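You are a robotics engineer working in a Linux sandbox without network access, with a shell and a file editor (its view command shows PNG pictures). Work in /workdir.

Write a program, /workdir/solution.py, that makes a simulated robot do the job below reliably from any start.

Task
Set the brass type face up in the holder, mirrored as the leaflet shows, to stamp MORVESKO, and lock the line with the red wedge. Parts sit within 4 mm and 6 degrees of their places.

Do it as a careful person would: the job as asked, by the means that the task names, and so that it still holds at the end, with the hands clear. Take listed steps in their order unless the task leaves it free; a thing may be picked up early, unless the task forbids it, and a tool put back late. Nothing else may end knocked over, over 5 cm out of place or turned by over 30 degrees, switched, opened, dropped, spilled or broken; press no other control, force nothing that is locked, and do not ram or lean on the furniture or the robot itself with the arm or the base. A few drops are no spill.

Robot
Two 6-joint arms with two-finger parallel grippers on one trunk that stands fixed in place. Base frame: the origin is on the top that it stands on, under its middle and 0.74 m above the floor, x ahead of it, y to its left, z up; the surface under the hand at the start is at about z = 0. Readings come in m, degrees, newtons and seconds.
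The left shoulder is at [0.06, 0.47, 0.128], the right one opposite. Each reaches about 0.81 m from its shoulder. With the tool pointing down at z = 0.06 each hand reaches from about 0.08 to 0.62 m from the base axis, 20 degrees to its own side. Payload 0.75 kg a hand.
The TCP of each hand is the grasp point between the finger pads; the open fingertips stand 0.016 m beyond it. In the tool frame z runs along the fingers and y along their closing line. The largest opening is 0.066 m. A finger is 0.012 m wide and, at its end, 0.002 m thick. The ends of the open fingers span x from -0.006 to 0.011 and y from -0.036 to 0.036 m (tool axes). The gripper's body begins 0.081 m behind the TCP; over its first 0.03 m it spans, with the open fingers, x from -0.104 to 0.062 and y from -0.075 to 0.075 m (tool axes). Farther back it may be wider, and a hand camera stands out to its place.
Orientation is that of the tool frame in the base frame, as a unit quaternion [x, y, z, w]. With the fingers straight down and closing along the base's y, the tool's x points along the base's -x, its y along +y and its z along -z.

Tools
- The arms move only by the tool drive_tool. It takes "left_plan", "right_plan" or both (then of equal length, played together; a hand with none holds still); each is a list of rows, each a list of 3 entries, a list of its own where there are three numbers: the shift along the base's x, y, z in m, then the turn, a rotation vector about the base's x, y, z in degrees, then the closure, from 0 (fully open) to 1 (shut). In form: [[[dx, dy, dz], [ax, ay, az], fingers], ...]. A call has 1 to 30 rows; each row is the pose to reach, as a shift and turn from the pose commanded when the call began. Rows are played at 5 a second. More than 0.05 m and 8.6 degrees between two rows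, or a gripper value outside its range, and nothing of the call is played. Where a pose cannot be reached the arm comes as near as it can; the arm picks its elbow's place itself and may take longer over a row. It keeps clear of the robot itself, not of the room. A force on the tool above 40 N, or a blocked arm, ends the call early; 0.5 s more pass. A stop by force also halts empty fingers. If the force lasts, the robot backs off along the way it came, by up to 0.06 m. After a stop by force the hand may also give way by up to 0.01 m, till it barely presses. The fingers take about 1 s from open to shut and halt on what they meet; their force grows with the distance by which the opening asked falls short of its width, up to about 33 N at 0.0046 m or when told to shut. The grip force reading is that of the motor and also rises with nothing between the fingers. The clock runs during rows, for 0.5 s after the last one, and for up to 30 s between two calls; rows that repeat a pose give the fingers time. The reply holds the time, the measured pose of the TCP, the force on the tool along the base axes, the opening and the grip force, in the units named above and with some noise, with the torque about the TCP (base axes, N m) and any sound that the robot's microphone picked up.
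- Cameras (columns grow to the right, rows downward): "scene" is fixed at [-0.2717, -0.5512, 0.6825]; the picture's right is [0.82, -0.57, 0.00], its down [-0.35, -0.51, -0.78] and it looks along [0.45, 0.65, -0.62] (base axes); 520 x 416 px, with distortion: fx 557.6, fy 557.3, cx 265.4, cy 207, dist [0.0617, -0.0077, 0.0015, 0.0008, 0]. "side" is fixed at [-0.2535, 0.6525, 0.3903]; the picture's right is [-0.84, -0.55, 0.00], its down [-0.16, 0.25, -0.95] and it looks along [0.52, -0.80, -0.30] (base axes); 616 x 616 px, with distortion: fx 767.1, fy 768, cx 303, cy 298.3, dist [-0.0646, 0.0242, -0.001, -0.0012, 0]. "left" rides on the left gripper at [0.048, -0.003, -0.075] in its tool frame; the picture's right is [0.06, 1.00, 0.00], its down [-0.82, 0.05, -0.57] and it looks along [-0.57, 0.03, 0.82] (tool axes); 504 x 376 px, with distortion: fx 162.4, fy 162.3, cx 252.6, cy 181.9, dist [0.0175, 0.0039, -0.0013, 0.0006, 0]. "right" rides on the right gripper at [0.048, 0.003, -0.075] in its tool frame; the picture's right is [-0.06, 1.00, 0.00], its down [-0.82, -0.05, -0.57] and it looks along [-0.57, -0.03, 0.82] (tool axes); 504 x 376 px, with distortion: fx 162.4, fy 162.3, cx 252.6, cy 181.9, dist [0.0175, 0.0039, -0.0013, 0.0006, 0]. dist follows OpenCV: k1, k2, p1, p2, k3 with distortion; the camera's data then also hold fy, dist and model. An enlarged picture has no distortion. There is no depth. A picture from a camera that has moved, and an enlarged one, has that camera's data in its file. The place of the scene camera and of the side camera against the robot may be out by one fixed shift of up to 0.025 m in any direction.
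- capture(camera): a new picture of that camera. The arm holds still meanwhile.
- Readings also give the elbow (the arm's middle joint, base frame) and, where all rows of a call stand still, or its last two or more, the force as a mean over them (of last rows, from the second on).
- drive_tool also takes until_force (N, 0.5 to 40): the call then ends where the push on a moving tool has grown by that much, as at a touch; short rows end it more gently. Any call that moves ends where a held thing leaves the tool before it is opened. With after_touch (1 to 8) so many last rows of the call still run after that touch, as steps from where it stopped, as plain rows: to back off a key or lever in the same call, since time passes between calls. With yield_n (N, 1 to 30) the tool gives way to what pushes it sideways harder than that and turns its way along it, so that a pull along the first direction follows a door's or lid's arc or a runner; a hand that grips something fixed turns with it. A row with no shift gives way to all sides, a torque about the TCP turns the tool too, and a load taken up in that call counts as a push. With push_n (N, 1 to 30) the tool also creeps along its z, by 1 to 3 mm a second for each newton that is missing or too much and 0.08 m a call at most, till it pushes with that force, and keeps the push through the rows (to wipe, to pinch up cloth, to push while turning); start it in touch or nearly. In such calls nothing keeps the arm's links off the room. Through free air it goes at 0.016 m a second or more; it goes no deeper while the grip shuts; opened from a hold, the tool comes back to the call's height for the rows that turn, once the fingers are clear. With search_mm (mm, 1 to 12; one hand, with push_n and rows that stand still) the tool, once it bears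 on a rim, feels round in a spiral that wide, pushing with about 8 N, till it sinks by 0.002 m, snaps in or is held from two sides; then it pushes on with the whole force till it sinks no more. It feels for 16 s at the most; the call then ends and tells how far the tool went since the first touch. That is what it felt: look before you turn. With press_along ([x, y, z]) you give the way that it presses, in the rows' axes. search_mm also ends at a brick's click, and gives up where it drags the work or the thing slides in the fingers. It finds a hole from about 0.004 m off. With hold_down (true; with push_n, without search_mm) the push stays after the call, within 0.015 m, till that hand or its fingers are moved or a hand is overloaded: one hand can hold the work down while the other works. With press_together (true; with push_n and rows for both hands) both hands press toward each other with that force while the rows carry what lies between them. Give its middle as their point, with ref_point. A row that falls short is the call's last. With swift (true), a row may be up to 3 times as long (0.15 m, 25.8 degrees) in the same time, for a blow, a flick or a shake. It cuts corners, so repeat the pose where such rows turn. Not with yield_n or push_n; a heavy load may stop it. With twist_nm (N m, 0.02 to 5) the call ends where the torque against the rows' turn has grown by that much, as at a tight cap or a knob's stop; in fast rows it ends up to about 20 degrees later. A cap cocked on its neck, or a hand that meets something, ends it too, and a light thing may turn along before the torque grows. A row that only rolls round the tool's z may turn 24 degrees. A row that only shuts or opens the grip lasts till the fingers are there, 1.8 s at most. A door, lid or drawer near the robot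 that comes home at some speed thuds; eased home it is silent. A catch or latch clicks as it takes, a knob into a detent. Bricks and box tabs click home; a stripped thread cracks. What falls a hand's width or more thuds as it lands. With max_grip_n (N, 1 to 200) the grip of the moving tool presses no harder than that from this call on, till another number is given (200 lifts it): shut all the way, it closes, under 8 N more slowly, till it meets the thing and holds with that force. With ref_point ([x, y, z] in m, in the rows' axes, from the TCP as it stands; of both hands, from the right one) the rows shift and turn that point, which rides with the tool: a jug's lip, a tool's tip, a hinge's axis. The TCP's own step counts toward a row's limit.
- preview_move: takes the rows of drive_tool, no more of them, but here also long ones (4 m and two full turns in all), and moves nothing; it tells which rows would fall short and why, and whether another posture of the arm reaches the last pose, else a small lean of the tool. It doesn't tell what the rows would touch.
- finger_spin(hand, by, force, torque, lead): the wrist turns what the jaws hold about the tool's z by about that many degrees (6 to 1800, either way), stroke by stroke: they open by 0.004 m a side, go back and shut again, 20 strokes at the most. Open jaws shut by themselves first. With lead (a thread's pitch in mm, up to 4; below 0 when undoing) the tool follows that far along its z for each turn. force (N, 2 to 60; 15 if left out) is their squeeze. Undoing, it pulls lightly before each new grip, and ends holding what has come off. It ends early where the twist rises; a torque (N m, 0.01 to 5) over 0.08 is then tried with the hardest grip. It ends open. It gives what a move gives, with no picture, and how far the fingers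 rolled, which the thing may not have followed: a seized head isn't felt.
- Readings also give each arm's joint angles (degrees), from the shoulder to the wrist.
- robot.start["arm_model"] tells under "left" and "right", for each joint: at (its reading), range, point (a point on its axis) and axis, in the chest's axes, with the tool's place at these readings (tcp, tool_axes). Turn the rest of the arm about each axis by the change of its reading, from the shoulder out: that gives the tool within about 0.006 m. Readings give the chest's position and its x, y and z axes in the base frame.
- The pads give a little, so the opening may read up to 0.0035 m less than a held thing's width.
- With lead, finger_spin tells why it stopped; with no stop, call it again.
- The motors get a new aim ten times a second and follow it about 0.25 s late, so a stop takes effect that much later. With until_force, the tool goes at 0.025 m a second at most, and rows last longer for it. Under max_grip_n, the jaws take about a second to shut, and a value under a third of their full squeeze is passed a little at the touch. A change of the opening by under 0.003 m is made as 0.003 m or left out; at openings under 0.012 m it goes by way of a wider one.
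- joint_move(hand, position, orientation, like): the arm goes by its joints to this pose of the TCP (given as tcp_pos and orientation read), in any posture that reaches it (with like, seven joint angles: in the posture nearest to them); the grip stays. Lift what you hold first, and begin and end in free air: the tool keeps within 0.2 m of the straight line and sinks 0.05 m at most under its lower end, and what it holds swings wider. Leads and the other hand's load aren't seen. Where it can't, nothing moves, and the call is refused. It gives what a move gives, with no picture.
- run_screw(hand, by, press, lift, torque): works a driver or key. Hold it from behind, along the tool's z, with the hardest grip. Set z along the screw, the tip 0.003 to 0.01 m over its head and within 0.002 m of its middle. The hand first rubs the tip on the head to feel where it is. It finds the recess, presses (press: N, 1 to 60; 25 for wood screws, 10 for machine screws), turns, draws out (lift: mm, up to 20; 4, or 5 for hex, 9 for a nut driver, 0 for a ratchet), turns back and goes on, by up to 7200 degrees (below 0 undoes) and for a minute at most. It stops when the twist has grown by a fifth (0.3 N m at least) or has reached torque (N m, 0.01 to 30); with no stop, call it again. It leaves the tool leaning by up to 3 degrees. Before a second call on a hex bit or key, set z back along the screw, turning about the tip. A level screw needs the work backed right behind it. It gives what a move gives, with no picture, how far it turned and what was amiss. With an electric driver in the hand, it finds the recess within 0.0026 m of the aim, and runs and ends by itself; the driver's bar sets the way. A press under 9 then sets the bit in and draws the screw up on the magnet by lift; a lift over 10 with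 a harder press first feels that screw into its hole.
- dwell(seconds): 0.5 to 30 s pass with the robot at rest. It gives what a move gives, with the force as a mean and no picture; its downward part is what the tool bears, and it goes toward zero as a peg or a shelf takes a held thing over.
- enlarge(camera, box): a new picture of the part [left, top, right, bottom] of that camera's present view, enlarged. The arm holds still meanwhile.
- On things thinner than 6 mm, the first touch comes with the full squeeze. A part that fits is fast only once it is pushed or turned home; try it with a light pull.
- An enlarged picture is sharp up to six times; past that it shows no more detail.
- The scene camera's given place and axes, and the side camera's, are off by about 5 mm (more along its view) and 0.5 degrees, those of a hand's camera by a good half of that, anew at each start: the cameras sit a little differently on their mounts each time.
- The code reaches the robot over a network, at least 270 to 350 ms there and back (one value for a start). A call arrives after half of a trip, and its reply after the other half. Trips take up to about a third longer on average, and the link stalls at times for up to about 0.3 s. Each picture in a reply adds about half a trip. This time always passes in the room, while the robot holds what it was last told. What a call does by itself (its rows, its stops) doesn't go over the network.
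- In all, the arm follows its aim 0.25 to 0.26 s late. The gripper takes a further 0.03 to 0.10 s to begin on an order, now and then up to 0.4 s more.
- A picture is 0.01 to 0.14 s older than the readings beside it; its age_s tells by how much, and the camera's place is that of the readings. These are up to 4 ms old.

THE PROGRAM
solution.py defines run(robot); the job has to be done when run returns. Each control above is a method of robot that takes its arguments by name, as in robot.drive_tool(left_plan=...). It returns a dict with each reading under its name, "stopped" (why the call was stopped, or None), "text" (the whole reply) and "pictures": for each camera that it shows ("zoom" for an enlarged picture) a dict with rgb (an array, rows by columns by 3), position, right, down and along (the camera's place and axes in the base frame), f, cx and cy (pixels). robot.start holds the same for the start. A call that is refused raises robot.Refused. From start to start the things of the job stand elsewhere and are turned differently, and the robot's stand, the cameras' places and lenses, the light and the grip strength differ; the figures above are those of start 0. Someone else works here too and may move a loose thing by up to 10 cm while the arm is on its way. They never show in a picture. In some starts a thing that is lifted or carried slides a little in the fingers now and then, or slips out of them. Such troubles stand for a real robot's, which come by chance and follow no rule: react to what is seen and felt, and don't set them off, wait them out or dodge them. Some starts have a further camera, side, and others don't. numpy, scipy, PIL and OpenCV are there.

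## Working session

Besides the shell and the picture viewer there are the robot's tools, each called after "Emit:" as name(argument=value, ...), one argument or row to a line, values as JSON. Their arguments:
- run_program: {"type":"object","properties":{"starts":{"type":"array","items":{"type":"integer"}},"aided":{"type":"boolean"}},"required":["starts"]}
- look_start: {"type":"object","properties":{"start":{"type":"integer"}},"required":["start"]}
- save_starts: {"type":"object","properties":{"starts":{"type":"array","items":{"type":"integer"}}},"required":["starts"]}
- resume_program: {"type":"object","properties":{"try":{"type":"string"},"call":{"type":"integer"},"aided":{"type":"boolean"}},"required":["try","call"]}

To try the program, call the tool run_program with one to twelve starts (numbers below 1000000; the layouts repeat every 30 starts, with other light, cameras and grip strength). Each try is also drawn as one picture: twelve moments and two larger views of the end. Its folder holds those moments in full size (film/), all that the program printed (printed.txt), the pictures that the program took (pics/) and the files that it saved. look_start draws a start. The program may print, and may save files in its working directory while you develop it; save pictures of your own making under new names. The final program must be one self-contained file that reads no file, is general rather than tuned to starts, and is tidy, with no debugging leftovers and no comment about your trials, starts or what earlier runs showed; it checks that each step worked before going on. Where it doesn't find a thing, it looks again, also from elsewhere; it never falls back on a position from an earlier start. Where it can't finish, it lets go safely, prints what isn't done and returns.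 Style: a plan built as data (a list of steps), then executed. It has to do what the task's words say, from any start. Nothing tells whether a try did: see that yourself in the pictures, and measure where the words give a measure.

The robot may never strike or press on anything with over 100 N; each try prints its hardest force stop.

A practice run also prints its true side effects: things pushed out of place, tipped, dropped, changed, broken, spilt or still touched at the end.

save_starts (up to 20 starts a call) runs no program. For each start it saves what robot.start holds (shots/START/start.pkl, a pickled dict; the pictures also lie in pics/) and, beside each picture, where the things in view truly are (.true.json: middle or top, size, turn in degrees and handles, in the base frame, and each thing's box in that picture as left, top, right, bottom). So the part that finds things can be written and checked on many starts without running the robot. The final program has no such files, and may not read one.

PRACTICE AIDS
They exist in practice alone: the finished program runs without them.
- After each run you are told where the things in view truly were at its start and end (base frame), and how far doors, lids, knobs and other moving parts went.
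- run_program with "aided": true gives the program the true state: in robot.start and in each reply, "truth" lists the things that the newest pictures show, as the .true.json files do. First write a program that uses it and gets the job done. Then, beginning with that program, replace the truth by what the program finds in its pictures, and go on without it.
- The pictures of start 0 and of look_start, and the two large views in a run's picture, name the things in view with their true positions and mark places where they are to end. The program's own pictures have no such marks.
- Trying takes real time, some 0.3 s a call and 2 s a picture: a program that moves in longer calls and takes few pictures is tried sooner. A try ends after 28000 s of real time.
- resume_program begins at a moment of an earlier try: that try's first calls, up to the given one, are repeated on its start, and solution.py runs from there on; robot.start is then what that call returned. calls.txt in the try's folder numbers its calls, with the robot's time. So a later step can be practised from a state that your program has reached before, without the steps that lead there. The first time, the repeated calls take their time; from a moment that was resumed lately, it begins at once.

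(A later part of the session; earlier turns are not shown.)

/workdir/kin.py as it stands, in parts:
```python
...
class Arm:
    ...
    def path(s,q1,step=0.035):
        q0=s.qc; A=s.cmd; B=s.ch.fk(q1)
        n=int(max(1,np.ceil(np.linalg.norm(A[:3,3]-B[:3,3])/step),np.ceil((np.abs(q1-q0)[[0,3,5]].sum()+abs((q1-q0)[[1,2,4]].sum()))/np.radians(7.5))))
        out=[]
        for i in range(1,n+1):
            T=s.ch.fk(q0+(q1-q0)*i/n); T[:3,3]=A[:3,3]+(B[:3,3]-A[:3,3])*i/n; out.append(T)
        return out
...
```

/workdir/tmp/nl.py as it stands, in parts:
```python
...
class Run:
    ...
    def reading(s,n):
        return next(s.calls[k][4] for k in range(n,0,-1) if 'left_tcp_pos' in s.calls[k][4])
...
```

```bash
cd /workdir; cat src/50_room.py src/60_plans.py; awk 'length>120{print FILENAME":"FNR": "length}' src/*.py
```

```text
# ---------------------------------------------------------------------------- room to move

TRUNK_RADIUS = 75 * MM
ENTRY_GAP = 4 * MM
TRAVEL_HEIGHTS = (0.085, 0.125, 0.17)


def ring(x0, x1, y0, y1, z, spacing):
    """Points around a rectangle."""
    xs, ys = (np.linspace(a, b, int(np.ceil((b - a) / spacing)) + 1) for a, b in ((x0, x1), (y0, y1)))
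    return [(x, y, z) for x, y in product(xs, ys) if x in (xs[0], xs[-1]) or y in (ys[0], ys[-1])]


def finger_points(opening):
    """Points on each of the two fingers, in the fingertip frame."""
    gap, finger = opening / MM / 2, []
    for up in (0, 3, 6, 9, 12, 16, 20, 25, 32, 40, 50, 62, 76):
        spread = min(up, 55)
        finger += ring(-5 - 0.34 * spread, 5 + 0.17 * spread, gap, gap + 2.5 + 0.52 * spread, -up, 3 + up / 6)
    return [np.array(finger) * (MM, side * MM, MM) for side in (1, -1)]


@lru_cache
def gripper_points(opening):
    """Points on the gripper in the fingertip frame, and the distance that each is to keep from things."""
    body = [point for up in (97, 125, 160) for point in ring(-38, 38, -75, 75, -up, 14)]
    body += [point for up in (97, 125, 160) for point in ring(-107, -38, -32, 32, -up, 14)]
    body += [point for up in (84, 105, 130) for point in ring(30, 62, -22, 22, -up, 14)]
    body += [point for up in (190, 220, 250) for point in ring(-40, 40, -45, 45, -up, 30)]
    points = np.vstack([*finger_points(opening), np.array(body) * MM])
    return points, 1.2 * MM - 0.06 * points[:, 2]


def clearance(boxes, tips, opening, load=()):
    """Least spare distance of the gripper and its load, at these poses, from the trunk and the boxes."""
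    points, margins = gripper_points(round(opening, 3))
    points, margins = np.vstack([points, *load]), np.append(margins, [5 * MM] * len(load))
    tips = np.reshape(tips, (-1, 4, 4))
    world = points @ np.swapaxes(tips[:, :3, :3], 1, 2) + tips[:, None, :3, 3]
    least = (norm(world[..., :2], axis=-1) - TRUNK_RADIUS - margins).min()
    return min(least, *((box_distance(*each, world) - margins).min() for each in boxes))


def raised(tips, height):
    """The poses lifted to a height, where they are below it."""
    tips = np.array(tips)
    tips[..., 2, 3] = np.maximum(tips[..., 2, 3], height)
    return tips


def strain(hand, tips):
    """How near these poses and the way up from them come to the arm's limits: 0 to 1, or infinite beyond."""
    slack = np.minimum(hand.slack(tips), hand.slack(raised(tips, TRAVEL_HEIGHTS[0])))
    return np.where(slack > 0.3 * DEG, np.maximum(1 - slack / (6 * DEG), 0), np.inf)


class Seat(NamedTuple):
    """Where a kind of piece belongs, and where it is lowered; a type then slides up to its neighbour."""
    kind: str
    frame: np.ndarray
    entry: np.ndarray


class Bench:
    """What is known of the things on the table."""

    def __init__(self, shoulders):
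        self.mat = self.holder = self.leaflet = None
        self.loose, self.line, self.dismissed, self.spare_seats = [], [], [], []
        self.furniture = [box(shift(), (-1, -1, -0.1), (1, 1, 0))]
        for x, y, _ in shoulders:
            self.furniture += [box(shift(x, y), (-0.11, -0.09, 0), (0.11, 0.09, 0.025)),
                               box(shift(x, y), (-0.06, -0.06, 0), (0.06, 0.06, 0.2))]

    def _holder_part(self, low, high):
        return box(self.holder, np.array(low) * MM, np.array(high) * MM)

    @property
    def handle(self):
        return self._holder_part((20, -12, -24), (128, 12, 1))

    @property
    def cleats(self):
        sides = [self._holder_part((x - 5, y - 16, -24), (x + 5, y + 16, -17)) for x in (-26, 26) for y in (-80, 80)]
        return sides + [self._holder_part((-21, y - 5, -24), (21, y + 5, -17)) for y in (-91, 91)]

    @property
    def walls(self):
        (a, b), c, d = HOLDER_HALF / MM, TYPE_DEPTH / 2 / MM, SLOT_HALF_LENGTH / MM
        walls = [((-a, -b), (-c, b)), ((c, -b), (a, b)), ((-a, -b), (a, -d)), ((-a, d), (a, b))]
        return [self._holder_part((*low, -24), (*high, 0)) for low, high in walls]

    def things(self, without=None):
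        """Boxes around everything that stands on the mat or near it."""
        if self.holder is None:
            return []
        base = box(self.holder, (*-HOLDER_HALF, MAT_Z - HOLDER_TOP), (*HOLDER_HALF, -SLOT_DEPTH))
        pieces = [piece.box for piece in self.loose + self.line if piece is not without]
        return [self.leaflet, base, *self.walls, self.handle, *self.cleats, *pieces]

    def obstacles(self, without=None):
        board = [] if self.mat is None else [box(shift(), (*self.mat[0], 0), (*self.mat[1], MAT_Z))]
        return self.furniture + board + self.things(without)

    def inside_mat(self, points):
        """How far points lie inside the mat's edge."""
        return np.minimum(points[..., :2] - self.mat[0], self.mat[1] - points[..., :2]).min(-1)

    def in_slot(self, point):
        x, y, _ = np.abs(carry(inv(self.holder), point))
        return bool(x < 8 * MM and y < SLOT_HALF_LENGTH)

    def over_holder(self, point):
        return bool(np.all(np.abs(carry(inv(self.holder), point))[:2] < HOLDER_HALF))

    def rough_height(self, point):
        """About how high the middle of a piece is that lies at this place."""
        if self.over_holder(point):
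            return HOLDER_TOP + 4 * MM
        return 10 * MM + (MAT_Z if self.inside_mat(point) > 0 else 0)

    def standing_places(self, view, place):
        """Where on the line of sight to a place the middle of a standing type could be."""
        table, mat, slot, rim, on_line = middles = [view.at_height(view.project(place), z + TYPE_HEIGHT / 2) for z in FLOORS]
        possible = (self.inside_mat(table) < -5 * MM, self.inside_mat(mat) > -4 * MM,
                    self.in_slot(slot), self.over_holder(rim), any(norm((on_line - piece.place)[:2]) < 12 * MM for piece in self.line))
        return [middle for middle, may_be in zip(middles, possible) if may_be] or [table]

    def seat(self, index):
        """Where a piece of the sequence belongs; the wedge takes the middle of what the types leave."""
        kind, sizes = SEQUENCE[index], np.array([size_of(kind) for kind in SEQUENCE[:index + 1]])
        start = sizes[:-1, 0].sum() - SLOT_HALF_LENGTH
        end = SLOT_HALF_LENGTH if kind == WEDGE else start + sizes[-1, 0]
        frame = self.holder @ shift(0, (start + end) / 2, sizes[-1, 2] / 2 - SLOT_DEPTH) @ spin(z=-np.pi / 2)
        return Seat(kind, frame, frame @ shift(x=0 if kind == WEDGE else -ENTRY_GAP))

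    def room_at(self, points, without=None):
        """Distance of points from the nearest thing or the mat's edge."""
        return np.min([self.inside_mat(points) + 8 * MM] + [box_distance(*each, points) for each in self.things(without)], 0)

    def free_spots(self, without=None):
        """Places on the mat with room to set a piece down."""
        xs, ys = (np.arange(low + 20 * MM, high, 25 * MM) for low, high in self.mat.T)
        spots = np.array(list(product(xs, ys, [MAT_Z])))
        return spots[self.room_at(spots + (0, 0, 5 * MM), without) > 24 * MM]

    def masked(self, view, without=None):
        """The picture without the known things that have a piece's colour or may mirror one."""
        pieces = [piece.box for piece in self.loose + self.line if piece.sure and piece is not without]
        (a, b), (x, y, _) = HOLDER_HALF / MM, carry(inv(self.holder), view.frame[:3, 3]) / MM
        mirrors = [self._holder_part((side * a, -b, -24), (side * a, b, -1)) for side in (1, -1) if side * x > a]
        mirrors += [self._holder_part((-a, side * b, -24), (a, side * b, -1)) for side in (1, -1) if side * y > b]
        return view.without([self.handle, *self.cleats, *mirrors, *pieces])

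    def refind(self, view, piece):
        sunk = self.in_slot(piece.place)
        by_its_top = piece.upright and (sunk or piece.kind in GLYPHS)
        return refind(view if by_its_top else self.masked(view, piece), piece, sunk)

    def neighbours(self, piece):
        """The standing types near a piece, which it may have pushed."""
        return [other for other in self.loose if other is not piece and other.sure and other.upright
                and other.kind in GLYPHS and norm(other.place - piece.place) < 34 * MM]

    def notice(self, view):
        """Take note of what looks like a piece and isn't known yet."""
        for piece in spot_pieces(self.masked(view)):
            pixel = view.project(piece.place)
            places = [view.at_height(pixel, z) for z in (HOLDER_TOP + 4 * MM, MAT_Z + 10 * MM, 10 * MM)]
            piece.frame = shift(*next(place for place in places if self.rough_height(place) > place[2] - MM))
            on_leaflet = box_distance(*self.leaflet, view.at_height(pixel, 0)) < 8 * MM
            in_reach = 0.03 < piece.place[0] < 0.55 and abs(piece.place[1]) < 0.5 and norm(piece.place) > TRUNK_RADIUS
            known = [(other.place, 13 * MM if other.sure else 20 * MM) for other in self.loose + self.line]
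            known += [(place, 20 * MM) for place in self.dismissed]
            if in_reach and not on_leaflet and all(norm((piece.place - place)[:2]) > gap for place, gap in known):
                self.loose.append(piece)

    def knows(self, new):
        """Whether what was made out is a piece that is known already."""
        return any(piece.sure and norm(new.place - piece.place) < 8 * MM for piece in self.loose + self.line)

    def replace(self, old, new):
        """Put what was made out, or nothing, in the place of a rough sighting."""
        self.loose.remove(old)
        if new is None or self.knows(new):
            self.dismissed.append(old.place)
        else:
            self.loose = [piece for piece in self.loose if norm(new.place - piece.place) > (11 if piece.sure else 18) * MM]
            self.loose.append(new)

# ---------------------------------------------------------------------------- choosing moves

FINGER_ROOM = 9 * MM
LEAN_RANGE = (-42 * DEG, 51 * DEG)
YAWS = np.array([spin(z=angle * DEG) for angle in range(0, 360, 15)])


@dataclass
class Hold:
    """A hand and the pose of its fingertips in a piece's frame; a rough hold only serves to get the piece clear."""
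    hand: Hand
    grip: np.ndarray
    cost: float = 0.0
    finger_room: float = FINGER_ROOM
    rough: bool = False

    def width(self, kind):
        return np.ptp(hull_of(kind) @ self.grip[:3, 1])


def grip_from(down, across, lean, rise, aside=0.0):
    """Fingertips that close along an axis of a piece, lean about it and end by rise above its middle."""
    down = unit(down - across * (across @ down))
    square = pose(np.column_stack([np.cross(across, down), across, down]))
    return square @ shift(aside, 0, -rise - 5 * MM * abs(np.sin(lean))) @ spin(y=-lean)


def lean_of(tip):
    return np.arctan2(-tip[2, 0], -tip[2, 2])


def can_set_down(tip):
    return abs(tip[2, 1]) < 0.15 and LEAN_RANGE[0] < lean_of(tip) < LEAN_RANGE[1]


class Planner:
    """Finds the next move that brings a piece toward its seat."""

    def __init__(self, hands, bench):
        self.hands, self.bench = hands, bench
        self.failed = []

    def effort(self, hold, frames):
        """Cost of a hold on a piece in these frames; poses that have failed cost more."""
        tips = frames @ hold.grip
        near_failure = [(norm(tips[..., :3, 3] - tip[:3, 3], axis=-1) < 15 * MM)
                        & (np.sum(tips[..., :3, :3] * tip[:3, :3], (-1, -2)) > 2.95) for tip in self.failed]
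        return hold.cost + strain(hold.hand, tips) + 1.5 * sum(near_failure)

    def spare(self, hold, piece, frame):
        """How far the open fingers stay from other things as they come down to their hold on a piece."""
        tip = frame @ hold.grip
        tips = [tip, shift(z=35 * MM) @ tip]
        return clearance(self.bench.obstacles(piece), tips, hold.width(piece.kind) + hold.finger_room)

    def setting_holds(self, piece, seat):
        """Holds with which a piece can be set in its seat, best first."""
        holds, obstacles = [], self.bench.obstacles(piece)
        for hand, sign, lean, aside in product(self.hands, (1, -1), (0, 8, -8, 16, -16, 24, -24, 32, -32), (0, 3, -3)):
            grip = grip_from(np.array([0, 0, -1]), np.array([0, sign, 0]), lean * DEG, 3.5 * MM, aside * MM)
            cost = float(self.effort(Hold(hand, grip, abs(lean) / 12 + abs(aside) / 6), seat.frame))
            if np.isfinite(cost) and clearance(obstacles, seat.entry @ grip, TYPE_DEPTH) > 0:
                holds.append(Hold(hand, grip, cost))
        return sorted(holds, key=lambda hold: hold.cost)

    def carrying_holds(self, frame, rests):
        """Holds on a piece in this frame from which it can be set down in one of the rests, best first."""
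        down, options = -frame[2, :3], []
        sides = [sign * axis for axis in np.eye(3)[:2] for sign in (1, -1) if abs(axis @ down) < 0.5]
        for across, lean, rest in product(sides, (0, 12, -12, 24, -24, 33, -33, 40, -40, 45, 50), rests):
            for rise, weakness in ((-3 * MM, 0), (MM, 0.3), (5 * MM, 1.5)):
                grip = grip_from(down, across, lean * DEG, rise)
                if can_set_down(rest @ grip):
                    tilt = np.arccos(min(np.abs(rest[2, :3]).max(), 1))
                    cost = max(abs(lean) * DEG, abs(lean_of(rest @ grip))) / (20 * DEG) + tilt / (10 * DEG) + weakness
                    options += [(Hold(hand, grip, cost), rest) for hand in self.hands]
        return sorted(options, key=lambda option: option[0].cost)

    def pick_among(self, holds, piece, frame, spare):
        """The cheapest of these holds that can be taken on a piece in that frame, or None."""
        costs = [float(self.effort(hold, frame)) for hold in holds]
        return next((holds[k] for k in np.argsort(costs)
                     if np.isfinite(costs[k]) and self.spare(holds[k], piece, frame) > spare), None)

    def places(self, piece, rest):
        """Frames in which a piece may be set down on the mat."""
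        spots = pose(np.tile(np.eye(3), (len(free := self.bench.free_spots(piece)), 1, 1)), free)
        return (spots[:, None] @ YAWS @ resting(piece.kind, rest, 0)).reshape(-1, 4, 4)

    def put_down(self, hold, piece, rest, next_holds=()):
        """A frame on the mat for a held piece from which one of the next holds can be taken; or None."""
        goals = self.places(piece, rest)
        settled = goals @ inv(rest) @ min(FACES, key=lambda face: norm(face[2] - rest[2]))
        costs = self.effort(hold, goals) + 2 * norm(goals[:, :2, 3] - self.bench.holder[:2, 3], axis=1)
        costs += np.maximum(1 - self.bench.room_at(goals[:, :3, 3], piece) / (40 * MM), 0)
        if next_holds:
            costs += np.min([self.effort(each, settled) for each in next_holds], 0)
        for k in np.argsort(costs)[:25]:
            if np.isfinite(costs[k]) and self.spare(hold, piece, goals[k]) > 0:
                if not next_holds or self.pick_among(next_holds, piece, settled[k], 0):
                    return goals[k]
        return None

    def transfer(self, piece, rests, next_holds, spare):
        """A hold and a frame on the mat that bring a piece into one of these rests; or None."""
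        options = [(float(self.effort(hold, piece.frame)), hold, rest) for hold, rest in self.carrying_holds(piece.frame, rests)]
        options = sorted((option for option in options if np.isfinite(option[0])), key=lambda option: option[0])
        takeable = (option for option in options if self.spare(option[1], piece, piece.frame) > spare)
        for _, hold, rest in islice(takeable, 40):
            goal = self.put_down(hold, piece, rest, next_holds(rest))
            if goal is not None:
                return hold, goal
        return None

    def clearing_move(self, piece):
        """A hold and a frame on the mat that free a tilted or hemmed-in piece, by any sides; or None."""
        down, options = -piece.frame[2, :3], []
        sides = [sign * axis for axis in np.eye(3) for sign in (1, -1) if abs(axis @ down) < 0.7]
        top = np.max(hull_of(piece.kind) @ -down)
        shapes = product(sides, (0, 15, -15, 30, -30), (11, 7, 4), (0, 4, -4), (18, 9, 4.5))
        for hand, (across, lean, depth, aside, room) in product(self.hands, shapes):
            grip = shift(z=across[2] ** 2 * RELIEF / 2) @ grip_from(down, across, lean * DEG, top - depth * MM, aside * MM)
            cost = abs(lean) / 30 + abs(aside) / 6 + (11 - depth) / 5 + 8 / room + 3 * abs(across @ down)
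            hold = Hold(hand, grip, cost, room * MM, rough=True)
            rests = [rest for rest in FACES if can_set_down(rest @ grip) and rest[2, 2] > -0.5]
            if rests and np.isfinite(cost := float(self.effort(hold, piece.frame))):
                overlap = max(-self.spare(hold, piece, piece.frame), 0)
                rest = min(rests, key=lambda rest: abs(lean_of(rest @ grip)) - 0.4 * rest[2, 2])
                if overlap < 4.5 * MM:
                    options.append((cost + overlap / (0.6 * MM), hold, rest))
        for _, hold, rest in sorted(options, key=lambda option: option[0])[:30]:
            goal = self.put_down(hold, piece, rest)
            if goal is not None:
                return hold, goal
        return None

    def next_move(self, piece, seat):
        """A hold and a frame on the mat (no frame if the piece can go straight into its seat), or None.

        A piece that can't is handed over or stood up; one that can't be stood up is laid down anew.
        """
        setting = self.setting_holds(piece, seat)
        setting = [hold for hold in setting if hold.cost < setting[0].cost + 1.6]
        standing = [spin()] + [spin(**{axis: angle * DEG}) for axis in "xy" for angle in (8, -8, 16, -16)]

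        def standing_up(rest):
            return [hold for hold, _ in self.carrying_holds(rest, standing[:1])][:12]

        for spare in (0, -2 * MM):
            ready = piece.kind == seat.kind and piece.upright and not piece.in_doubt
            hold = self.pick_among(setting, piece, piece.frame, spare) if ready else None
            move = ((hold, None) if hold else None) \
                or self.transfer(piece, standing, lambda rest: setting[:12], spare) \
                or self.transfer(piece, FACES[2:], standing_up, spare) \
                or self.transfer(piece, standing, lambda rest: (), spare)
            if move:
                return move
        return self.clearing_move(piece)


src/40_seeing.py:75: 121
src/40_seeing.py:190: 121
src/40_seeing.py:350: 121
src/50_room.py:124: 125
src/50_room.py:126: 135
src/50_room.py:139: 125
src/50_room.py:188: 123
src/60_plans.py:106: 129
src/60_plans.py:122: 123
src/70_job.py:106: 122
src/70_job.py:111: 123
src/70_job.py:174: 122
src/70_job.py:507: 123
```

```bash
cd /workdir/tmp; cat > t23.py <<'E'
from nl import *
for d in sorted(glob.glob('/workdir/runs/01[2-6]_*')):
    name=os.path.basename(d)
    try: R=Run(name)
    except Exception as e: print(name,e); continue
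    prev=None; out=[]
    for n,c in R.calls.items():
        t=c[4].get('truth')
        if not t or len(t)!=14: continue
        P=np.array([x['centre'] for x in t])
        if prev is not None:
            r=R.reading(n)
            for k in range(14):
                dd=norm(P[k]-prev[k])
                if dd>0.012 and P[k][2]<0.03 and prev[k][2]<0.03:
                    near=min(norm(np.array(R.reading(m)[h+'_tcp_pos'])-prev[k]) for h in('left','right') for m in range(pn,n+1))
                    if near>0.04: out.append('%d:%s#%d %.0fmm near%.0f'%(n,t[k]['name'],k,dd*1000,near*1000))
        prev=P; pn=n
    if out: print(name,out)
E
python t23.py
```

```text
012_start1 ['34:spare type#10 535mm near350', '34:beeswax tin#12 535mm near137', '35:beeswax tin#10 535mm near299', '35:spare type#12 535mm near350', '231:spare type#10 535mm near353', '231:beeswax tin#12 535mm near86', '232:beeswax tin#10 535mm near313', '232:spare type#12 535mm near351', '290:spare type#10 535mm near352', '290:beeswax tin#12 535mm near83', '291:beeswax tin#10 535mm near314', '291:spare type#12 535mm near353', '830:spare type#10 800mm near349', '830:spare type#11 332mm near86']
012_start4 ['133:spare type#10 332mm near345', '133:spare type#11 332mm near79', '134:spare type#10 332mm near339', '134:spare type#11 332mm near345', '350:locking wedge#8 67mm near55']
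013_start1 ['34:spare type#10 535mm near350', '34:beeswax tin#12 535mm near139', '35:beeswax tin#10 535mm near301', '35:spare type#12 535mm near349']
013_start10 ['227:spare type#9 87mm near144', '227:spare type#10 87mm near110', '533:foil type holder#11 151mm near81', '533:foil type board#12 14mm near57', '533:spare type#13 152mm near66', '536:spare type#9 87mm near115', '536:spare type#10 87mm near144', '536:spare type#11 151mm near287', '536:foil type holder#12 14mm near292', '536:foil type board#13 152mm near312']
013_start14 ['35:spare type#10 535mm near350', '35:spare type#11 332mm near129', '35:beeswax tin#12 800mm near229', '96:brass type#3 91mm near77', '131:beeswax tin#10 535mm near87', '131:spare type#11 332mm near162', '131:spare type#12 800mm near356', '177:spare type#10 800mm near356', '177:beeswax tin#11 535mm near331', '177:spare type#12 332mm near78', '200:beeswax tin#10 800mm near218', '200:spare type#11 800mm near356', '324:spare type#11 332mm near79', '324:spare type#12 332mm near166', '361:spare type#11 332mm near364', '361:spare type#12 332mm near360', '526:spare type#10 535mm near357', '526:beeswax tin#12 535mm near84', '527:beeswax tin#10 535mm near312', '527:spare type#12 535mm near355']
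013_start16 ['405:spare type#9 390mm near83', '405:spare type#10 87mm near56', '405:foil type holder#12 651mm near369', '405:foil type board#13 152mm near43', '709:spare type#9 390mm near97', '709:spare type#10 87mm near95', '709:beeswax tin#12 651mm near60', '709:spare type#13 152mm near70']
013_start17 ['36:spare type#9 390mm near134', '36:spare type#10 87mm near110', '36:spare type#11 332mm near180', '36:foil type board#13 650mm near447', '38:foil type holder#11 200mm near308', '38:foil type board#12 14mm near298', '38:spare type#13 201mm near304', '46:foil type holder#10 244mm near280', '46:foil type board#11 14mm near136', '46:spare type#12 245mm near148', '49:spare type#10 244mm near256', '49:foil type holder#11 14mm near263', '49:foil type board#12 245mm near281', '163:foil type holder#10 244mm near281', '163:spare type#11 244mm near276', '164:foil type board#11 245mm near281', '164:spare type#12 245mm near276', '167:spare type#11 245mm near276', '167:foil type board#12 245mm near281', '168:spare type#10 244mm near274', '168:spare type#11 87mm near281', '168:foil type holder#12 14mm near280', '168:foil type board#13 201mm near309', '477:foil type holder#10 244mm near198', '477:foil type board#11 201mm near190', '477:spare type#12 244mm near72', '477:spare type#13 201mm near80', '508:spare type#9 390mm near125', '508:spare type#10 151mm near59', '508:spare type#11 201mm near68', '508:foil type holder#12 245mm near268', '508:foil type board#13 201mm near209', '543:spare type#9 390mm near119', '543:spare type#10 390mm near135', '563:foil type holder#11 201mm near310', '563:spare type#12 201mm near326', '566:spare type#11 201mm near326', '566:foil type holder#12 201mm near310', '655:foil type holder#10 245mm near204', '655:spare type#11 87mm near172', '655:foil type board#12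 14mm near49', '655:spare type#13 201mm near50']
013_start19 ['35:spare type#10 332mm near113', '35:spare type#11 332mm near225', '102:spare type#10 332mm near181', '102:spare type#11 332mm near88', '118:spare type#10 332mm near317', '118:spare type#11 332mm near85', '127:spare type#10 332mm near344', '127:spare type#11 332mm near351', '172:spare type#10 332mm near276', '172:spare type#11 332mm near88', '373:spare type#10 332mm near147', '373:spare type#11 332mm near106', '575:spare type#10 332mm near227', '575:spare type#11 332mm near75', '645:spare type#10 332mm near347', '645:spare type#11 332mm near350', '665:spare type#10 332mm near223', '665:spare type#11 332mm near73', '735:spare type#10 332mm near346', '735:spare type#11 332mm near350', '757:spare type#10 332mm near348', '757:spare type#11 332mm near344', '826:spare type#10 332mm near180', '826:spare type#11 332mm near93', '846:spare type#10 332mm near227', '846:spare type#11 332mm near66', '870:spare type#10 332mm near183', '870:spare type#11 332mm near96', '889:spare type#10 332mm near227', '889:spare type#11 332mm near70', '909:spare type#10 332mm near211', '909:spare type#11 332mm near93']
013_start2 ['57:spare type#10 332mm near77', '57:spare type#11 332mm near233', '165:spare type#10 332mm near194', '165:spare type#11 332mm near78', '166:spare type#10 332mm near338', '166:spare type#11 332mm near342', '626:spare type#10 332mm near141', '626:spare type#11 332mm near99']
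013_start24 ['756:foil type holder#13 651mm near409']
013_start28 ['74:spare type#9 87mm near80', '74:spare type#10 87mm near110', '74:foil type holder#11 151mm near75', '74:foil type board#12 14mm near124', '74:spare type#13 152mm near136', '416:spare type#9 87mm near41', '416:spare type#10 390mm near57', '416:spare type#11 200mm near60', '416:beeswax tin#12 650mm near69', '416:foil type holder#13 151mm near68', '446:spare type#10 332mm near138', '446:spare type#11 332mm near68', '446:foil type holder#12 651mm near443', '446:foil type board#13 14mm near58', '520:spare type#9 87mm near128', '520:spare type#10 87mm near77', '520:foil type holder#11 151mm near67', '520:foil type board#12 14mm near57', '520:spare type#13 152mm near66', '552:spare type#9 87mm near107', '552:spare type#10 87mm near167', '552:spare type#11 151mm near71', '552:foil type holder#12 14mm near79', '552:foil type board#13 152mm near180']
013_start30 ['207:spare type#12 800mm near369', '747:beeswax tin#12 800mm near112']
013_start7 ['61:beeswax tin#12 651mm near133', '202:spare type#9 87mm near162', '202:spare type#10 87mm near88', '202:foil type holder#11 151mm near348', '202:foil type board#12 650mm near440', '220:spare type#9 87mm near143', '220:spare type#10 87mm near136', '240:spare type#9 87mm near103', '240:spare type#10 87mm near70', '277:spare type#9 87mm near124', '277:spare type#10 87mm near151', '277:spare type#11 151mm near68', '277:beeswax tin#12 650mm near70', '586:brass type#5 192mm near54']
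013_start8 ['330:spare type#10 332mm near64', '330:spare type#11 332mm near74', '330:foil type board#13 650mm near415', '413:spare type#10 332mm near73', '413:spare type#11 332mm near172', '582:spare type#9 390mm near100', '582:spare type#10 87mm near115', '582:spare type#11 332mm near90']
014_start1 ['34:spare type#10 535mm near350', '34:beeswax tin#12 535mm near142', '35:beeswax tin#10 535mm near301', '35:spare type#12 535mm near351', '185:brass type#4 86mm near73', '185:spare type#10 535mm near348', '185:beeswax tin#12 535mm near83', '186:beeswax tin#10 535mm near288', '186:spare type#12 535mm near349', '492:spare type#10 535mm near349', '493:beeswax tin#10 535mm near307']
014_start11 ['87:spare type#10 332mm near122', '87:spare type#11 332mm near129', '88:spare type#10 332mm near295', '88:spare type#11 332mm near343', '450:spare type#10 332mm near167', '450:spare type#11 332mm near77', '451:spare type#10 332mm near321', '451:spare type#11 332mm near343']
014_start13 ['35:spare type#10 332mm near114', '35:spare type#11 332mm near225', '88:spare type#10 332mm near131', '88:spare type#11 332mm near118', '287:spare type#10 332mm near153', '287:spare type#11 332mm near75', '321:spare type#10 332mm near145', '321:spare type#11 332mm near128', '481:spare type#10 332mm near347', '481:spare type#11 332mm near343']
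014_start15 ['21:spare type#9 87mm near139', '21:spare type#10 87mm near138', '21:foil type holder#11 151mm near337', '21:foil type board#12 14mm near303', '21:spare type#13 152mm near309', '32:spare type#9 87mm near114', '32:spare type#10 87mm near133', '34:spare type#11 151mm near296', '34:foil type holder#12 14mm near302', '34:foil type board#13 152mm near338', '275:spare type#10 332mm near108', '275:spare type#11 332mm near75', '275:beeswax tin#12 651mm near64', '275:foil type holder#13 14mm near73', '324:spare type#10 332mm near143', '324:foil type holder#11 200mm near95', '324:spare type#12 800mm near437', '324:foil type board#13 14mm near63', '409:spare type#9 87mm near72', '409:spare type#10 87mm near89', '409:foil type board#12 152mm near147', '409:spare type#13 152mm near77', '504:spare type#9 87mm near101', '504:spare type#10 87mm near153', '504:spare type#11 151mm near75', '504:beeswax tin#12 650mm near84']
014_start19 ['35:spare type#10 332mm near112', '35:spare type#11 332mm near225', '97:spare type#10 332mm near349', '97:spare type#11 332mm near350', '111:spare type#10 332mm near349', '111:spare type#11 332mm near129', '320:spare type#10 332mm near147', '320:spare type#11 332mm near125', '354:spare type#10 332mm near167', '354:spare type#11 332mm near118', '361:spare type#10 332mm near270', '361:spare type#11 332mm near142', '438:spare type#10 332mm near165', '438:spare type#11 332mm near118', '726:spare type#10 332mm near191', '726:spare type#11 332mm near144', '775:spare type#10 332mm near351', '775:spare type#11 332mm near345']
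014_start20 ['104:spare type#9 390mm near68', '104:foil type holder#10 151mm near118', '104:foil type board#11 201mm near128', '104:spare type#12 448mm near356', '394:spare type#9 390mm near66', '394:spare type#10 200mm near61', '394:spare type#11 152mm near71']
014_start21 ['97:spare type#10 332mm near126', '97:spare type#11 332mm near93']
014_start7 ['57:beeswax tin#12 651mm near132', '760:spare type#10 332mm near116', '760:spare type#11 332mm near78', '761:spare type#10 332mm near333', '761:spare type#11 332mm near337']
015_start21 ['94:spare type#10 332mm near126', '94:spare type#11 332mm near92', '359:spare type#10 332mm near157', '359:spare type#11 332mm near102', '485:spare type#10 332mm near66', '485:spare type#11 332mm near156', '722:spare type#10 332mm near161', '722:spare type#11 332mm near82', '771:spare type#10 332mm near346', '771:spare type#11 332mm near342', '862:spare type#10 332mm near114', '862:spare type#11 332mm near146', '863:spare type#10 332mm near347', '863:spare type#11 332mm near342']
015_start25 ['201:brass type#1 51mm near72', '201:spare type#10 332mm near85', '201:spare type#11 332mm near88', '201:foil type board#13 650mm near395', '208:spare type#10 332mm near227', '208:spare type#11 332mm near127', '208:beeswax tin#13 650mm near139', '395:spare type#9 390mm near263', '395:spare type#10 87mm near219', '395:spare type#11 332mm near78', '395:foil type board#13 650mm near410', '421:spare type#9 390mm near85', '421:spare type#10 87mm near263', '421:spare type#11 332mm near205', '421:foil type holder#13 14mm near70', '526:beeswax tin#13 651mm near53']
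015_start26 ['36:spare type#9 390mm near133', '36:spare type#10 87mm near110', '36:spare type#11 332mm near182', '36:foil type board#13 650mm near448', '38:foil type holder#11 200mm near306', '38:spare type#12 200mm near315', '46:foil type holder#10 244mm near279', '46:foil type board#11 14mm near153', '46:spare type#12 87mm near288', '46:spare type#13 201mm near164', '49:spare type#10 244mm near271', '49:foil type holder#11 14mm near277', '49:foil type board#12 245mm near280', '56:spare type#11 200mm near187', '56:foil type holder#12 14mm near192', '56:foil type board#13 201mm near307', '91:foil type holder#11 200mm near129', '91:foil type board#12 14mm near75', '91:spare type#13 201mm near88', '102:brass type#5 83mm near84', '102:spare type#11 200mm near216', '102:foil type holder#12 14mm near222', '102:foil type board#13 201mm near303', '107:foil type holder#11 200mm near305', '107:spare type#12 200mm near312', '115:foil type holder#10 244mm near278', '115:foil type board#11 14mm near175', '115:spare type#12 87mm near305', '115:spare type#13 201mm near181', '120:spare type#10 244mm near271', '120:foil type holder#11 14mm near276', '120:spare type#12 87mm near278', '120:foil type board#13 201mm near305', '125:foil type holder#10 244mm near278', '125:spare type#11 244mm near299', '125:foil type board#12 201mm near305', '125:spare type#13 201mm near304', '266:spare type#10 244mm near53', '266:spare type#11 87mm near67', '266:foil type holder#12 14mm near64', '266:foil type board#13 201mm near134', '267:foil type holder#10 244mm near273', '267:foil type board#11 201mm near301', '267:spare type#12 244mm near266', '267:spare type#13 201mm near271', '329:spare type#11 245mm near58', '329:foil type board#12 245mm near200', '398:spare type#10 244mm near57', '398:spare type#11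 87mm near129', '398:foil type holder#12 14mm near67', '398:foil type board#13 201mm near131', '554:spare type#9 390mm near83', '554:spare type#10 390mm near134', '722:spare type#9 390mm near67', '722:spare type#10 390mm near166', '723:foil type holder#11 201mm near303', '723:spare type#12 201mm near306', '728:foil type board#12 201mm near303', '728:spare type#13 201mm near306', '730:spare type#12 201mm near306', '730:foil type board#13 201mm near304', '731:spare type#11 201mm near308', '731:foil type holder#12 201mm near304']
015_start27 ['282:spare type#10 332mm near76', '282:beeswax tin#11 535mm near91', '282:spare type#12 800mm near344', '296:spare type#11 800mm near344', '296:beeswax tin#12 800mm near256', '312:spare type#10 332mm near256', '312:spare type#11 332mm near123', '356:spare type#10 332mm near191', '356:spare type#11 332mm near104', '357:spare type#10 332mm near323', '357:spare type#11 332mm near344', '384:spare type#10 332mm near345', '384:beeswax tin#11 535mm near283', '384:spare type#12 800mm near344', '651:spare type#10 332mm near67', '651:spare type#11 535mm near344', '651:beeswax tin#12 800mm near94']
015_start29 ['722:spare type#9 87mm near111', '722:spare type#10 87mm near70', '722:foil type holder#11 150mm near91', '722:spare type#12 150mm near49', '724:spare type#11 150mm near311', '724:foil type holder#12 150mm near309']
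015_start3 ['103:spare type#9 390mm near68', '103:spare type#10 87mm near76', '103:spare type#11 332mm near129', '103:foil type board#13 650mm near435', '271:foil type holder#11 200mm near302', '271:spare type#12 200mm near295', '373:spare type#9 390mm near104', '373:spare type#10 87mm near101', '373:spare type#11 151mm near62', '373:beeswax tin#13 650mm near71', '389:spare type#9 390mm near134', '389:spare type#10 87mm near112', '389:spare type#11 332mm near180', '389:foil type board#13 650mm near450', '391:foil type holder#11 200mm near301', '391:spare type#12 200mm near294', '433:spare type#11 200mm near48', '433:foil type holder#12 200mm near221', '435:foil type holder#11 200mm near303', '435:spare type#12 200mm near295', '479:foil type holder#10 244mm near113', '479:spare type#11 244mm near112', '479:foil type board#12 201mm near111', '479:spare type#13 201mm near125', '481:spare type#10 244mm near275', '481:spare type#11 87mm near271', '481:foil type holder#12 14mm near283', '481:foil type board#13 201mm near300', '621:foil type holder#11 200mm near299', '621:spare type#12 200mm near296', '684:spare type#11 200mm near42', '684:foil type holder#12 200mm near78', '686:foil type holder#11 200mm near301', '686:spare type#12 200mm near296', '822:spare type#11 200mm near50', '822:foil type holder#12 200mm near57']
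016_start0 ['118:spare type#12 800mm near371', '118:beeswax tin#13 800mm near115', '187:brass type#0 91mm near45', '187:beeswax tin#12 800mm near194', '187:spare type#13 800mm near371', '196:spare type#12 800mm near371', '196:beeswax tin#13 800mm near134', '197:beeswax tin#12 800mm near371', '197:spare type#13 800mm near372', '346:spare type#12 800mm near374', '346:beeswax tin#13 800mm near114', '361:beeswax tin#12 800mm near111', '361:spare type#13 800mm near374']
016_start12 ['111:spare type#10 332mm near350', '111:spare type#11 332mm near351', '351:spare type#10 332mm near72', '351:spare type#11 332mm near115', '542:spare type#10 332mm near66', '542:spare type#11 332mm near157', '543:spare type#10 332mm near353', '543:spare type#11 332mm near348', '587:spare type#10 332mm near174', '587:spare type#11 332mm near102', '633:spare type#10 332mm near155', '633:spare type#11 332mm near41', '703:spare type#10 332mm near190', '703:spare type#11 332mm near124', '704:spare type#10 332mm near317', '704:spare type#11 332mm near347', '705:spare type#10 332mm near347', '705:spare type#11 332mm near348']
016_start32 ['96:spare type#9 390mm near74', '96:foil type holder#10 151mm near110', '96:foil type board#11 201mm near84', '96:spare type#12 448mm near393', '115:spare type#10 244mm near167', '115:foil type holder#11 14mm near174', '115:foil type board#12 245mm near295', '116:foil type holder#10 244mm near295', '116:spare type#11 244mm near306', '119:spare type#9 390mm near169', '119:spare type#10 200mm near306', '119:spare type#11 390mm near295', '119:beeswax tin#12 650mm near310', '356:spare type#9 390mm near98', '356:foil type holder#10 200mm near133', '356:foil type board#11 152mm near72', '356:spare type#12 448mm near392', '465:spare type#10 244mm near70', '465:foil type holder#11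 14mm near79', '465:foil type board#12 245mm near249', '473:spare type#9 390mm near116', '473:spare type#10 87mm near277', '473:spare type#11 151mm near109', '473:beeswax tin#12 650mm near123', '487:spare type#9 390mm near295', '487:foil type holder#10 200mm near341', '487:foil type board#11 152mm near94', '487:spare type#12 448mm near391', '512:spare type#10 244mm near60', '512:foil type holder#11 14mm near63', '512:foil type board#12 245mm near193']
016_start39 ['165:foil type holder#11 151mm near297', '165:foil type board#12 14mm near183', '165:spare type#13 152mm near190', '183:spare type#9 87mm near53', '183:spare type#10 87mm near82', '183:spare type#11 151mm near256', '183:foil type holder#12 14mm near259', '183:foil type board#13 152mm near297', '196:spare type#9 87mm near101', '196:spare type#10 87mm near82', '489:spare type#9 87mm near112', '489:spare type#10 87mm near110', '548:spare type#9 87mm near163', '548:spare type#10 87mm near155', '566:spare type#9 87mm near112', '566:spare type#10 87mm near109']
016_start43 ['35:spare type#10 332mm near112', '35:spare type#11 332mm near224', '202:spare type#10 332mm near340', '202:spare type#11 332mm near285', '246:spare type#10 332mm near104', '246:spare type#11 332mm near223', '326:spare type#9 390mm near186', '326:foil type holder#10 151mm near67', '326:foil type board#11 201mm near153', '326:spare type#12 448mm near397', '451:spare type#10 244mm near73', '451:foil type holder#11 14mm near82', '451:foil type board#12 245mm near114', '739:spare type#10 390mm near90', '739:spare type#11 200mm near60', '739:beeswax tin#12 650mm near69']
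```

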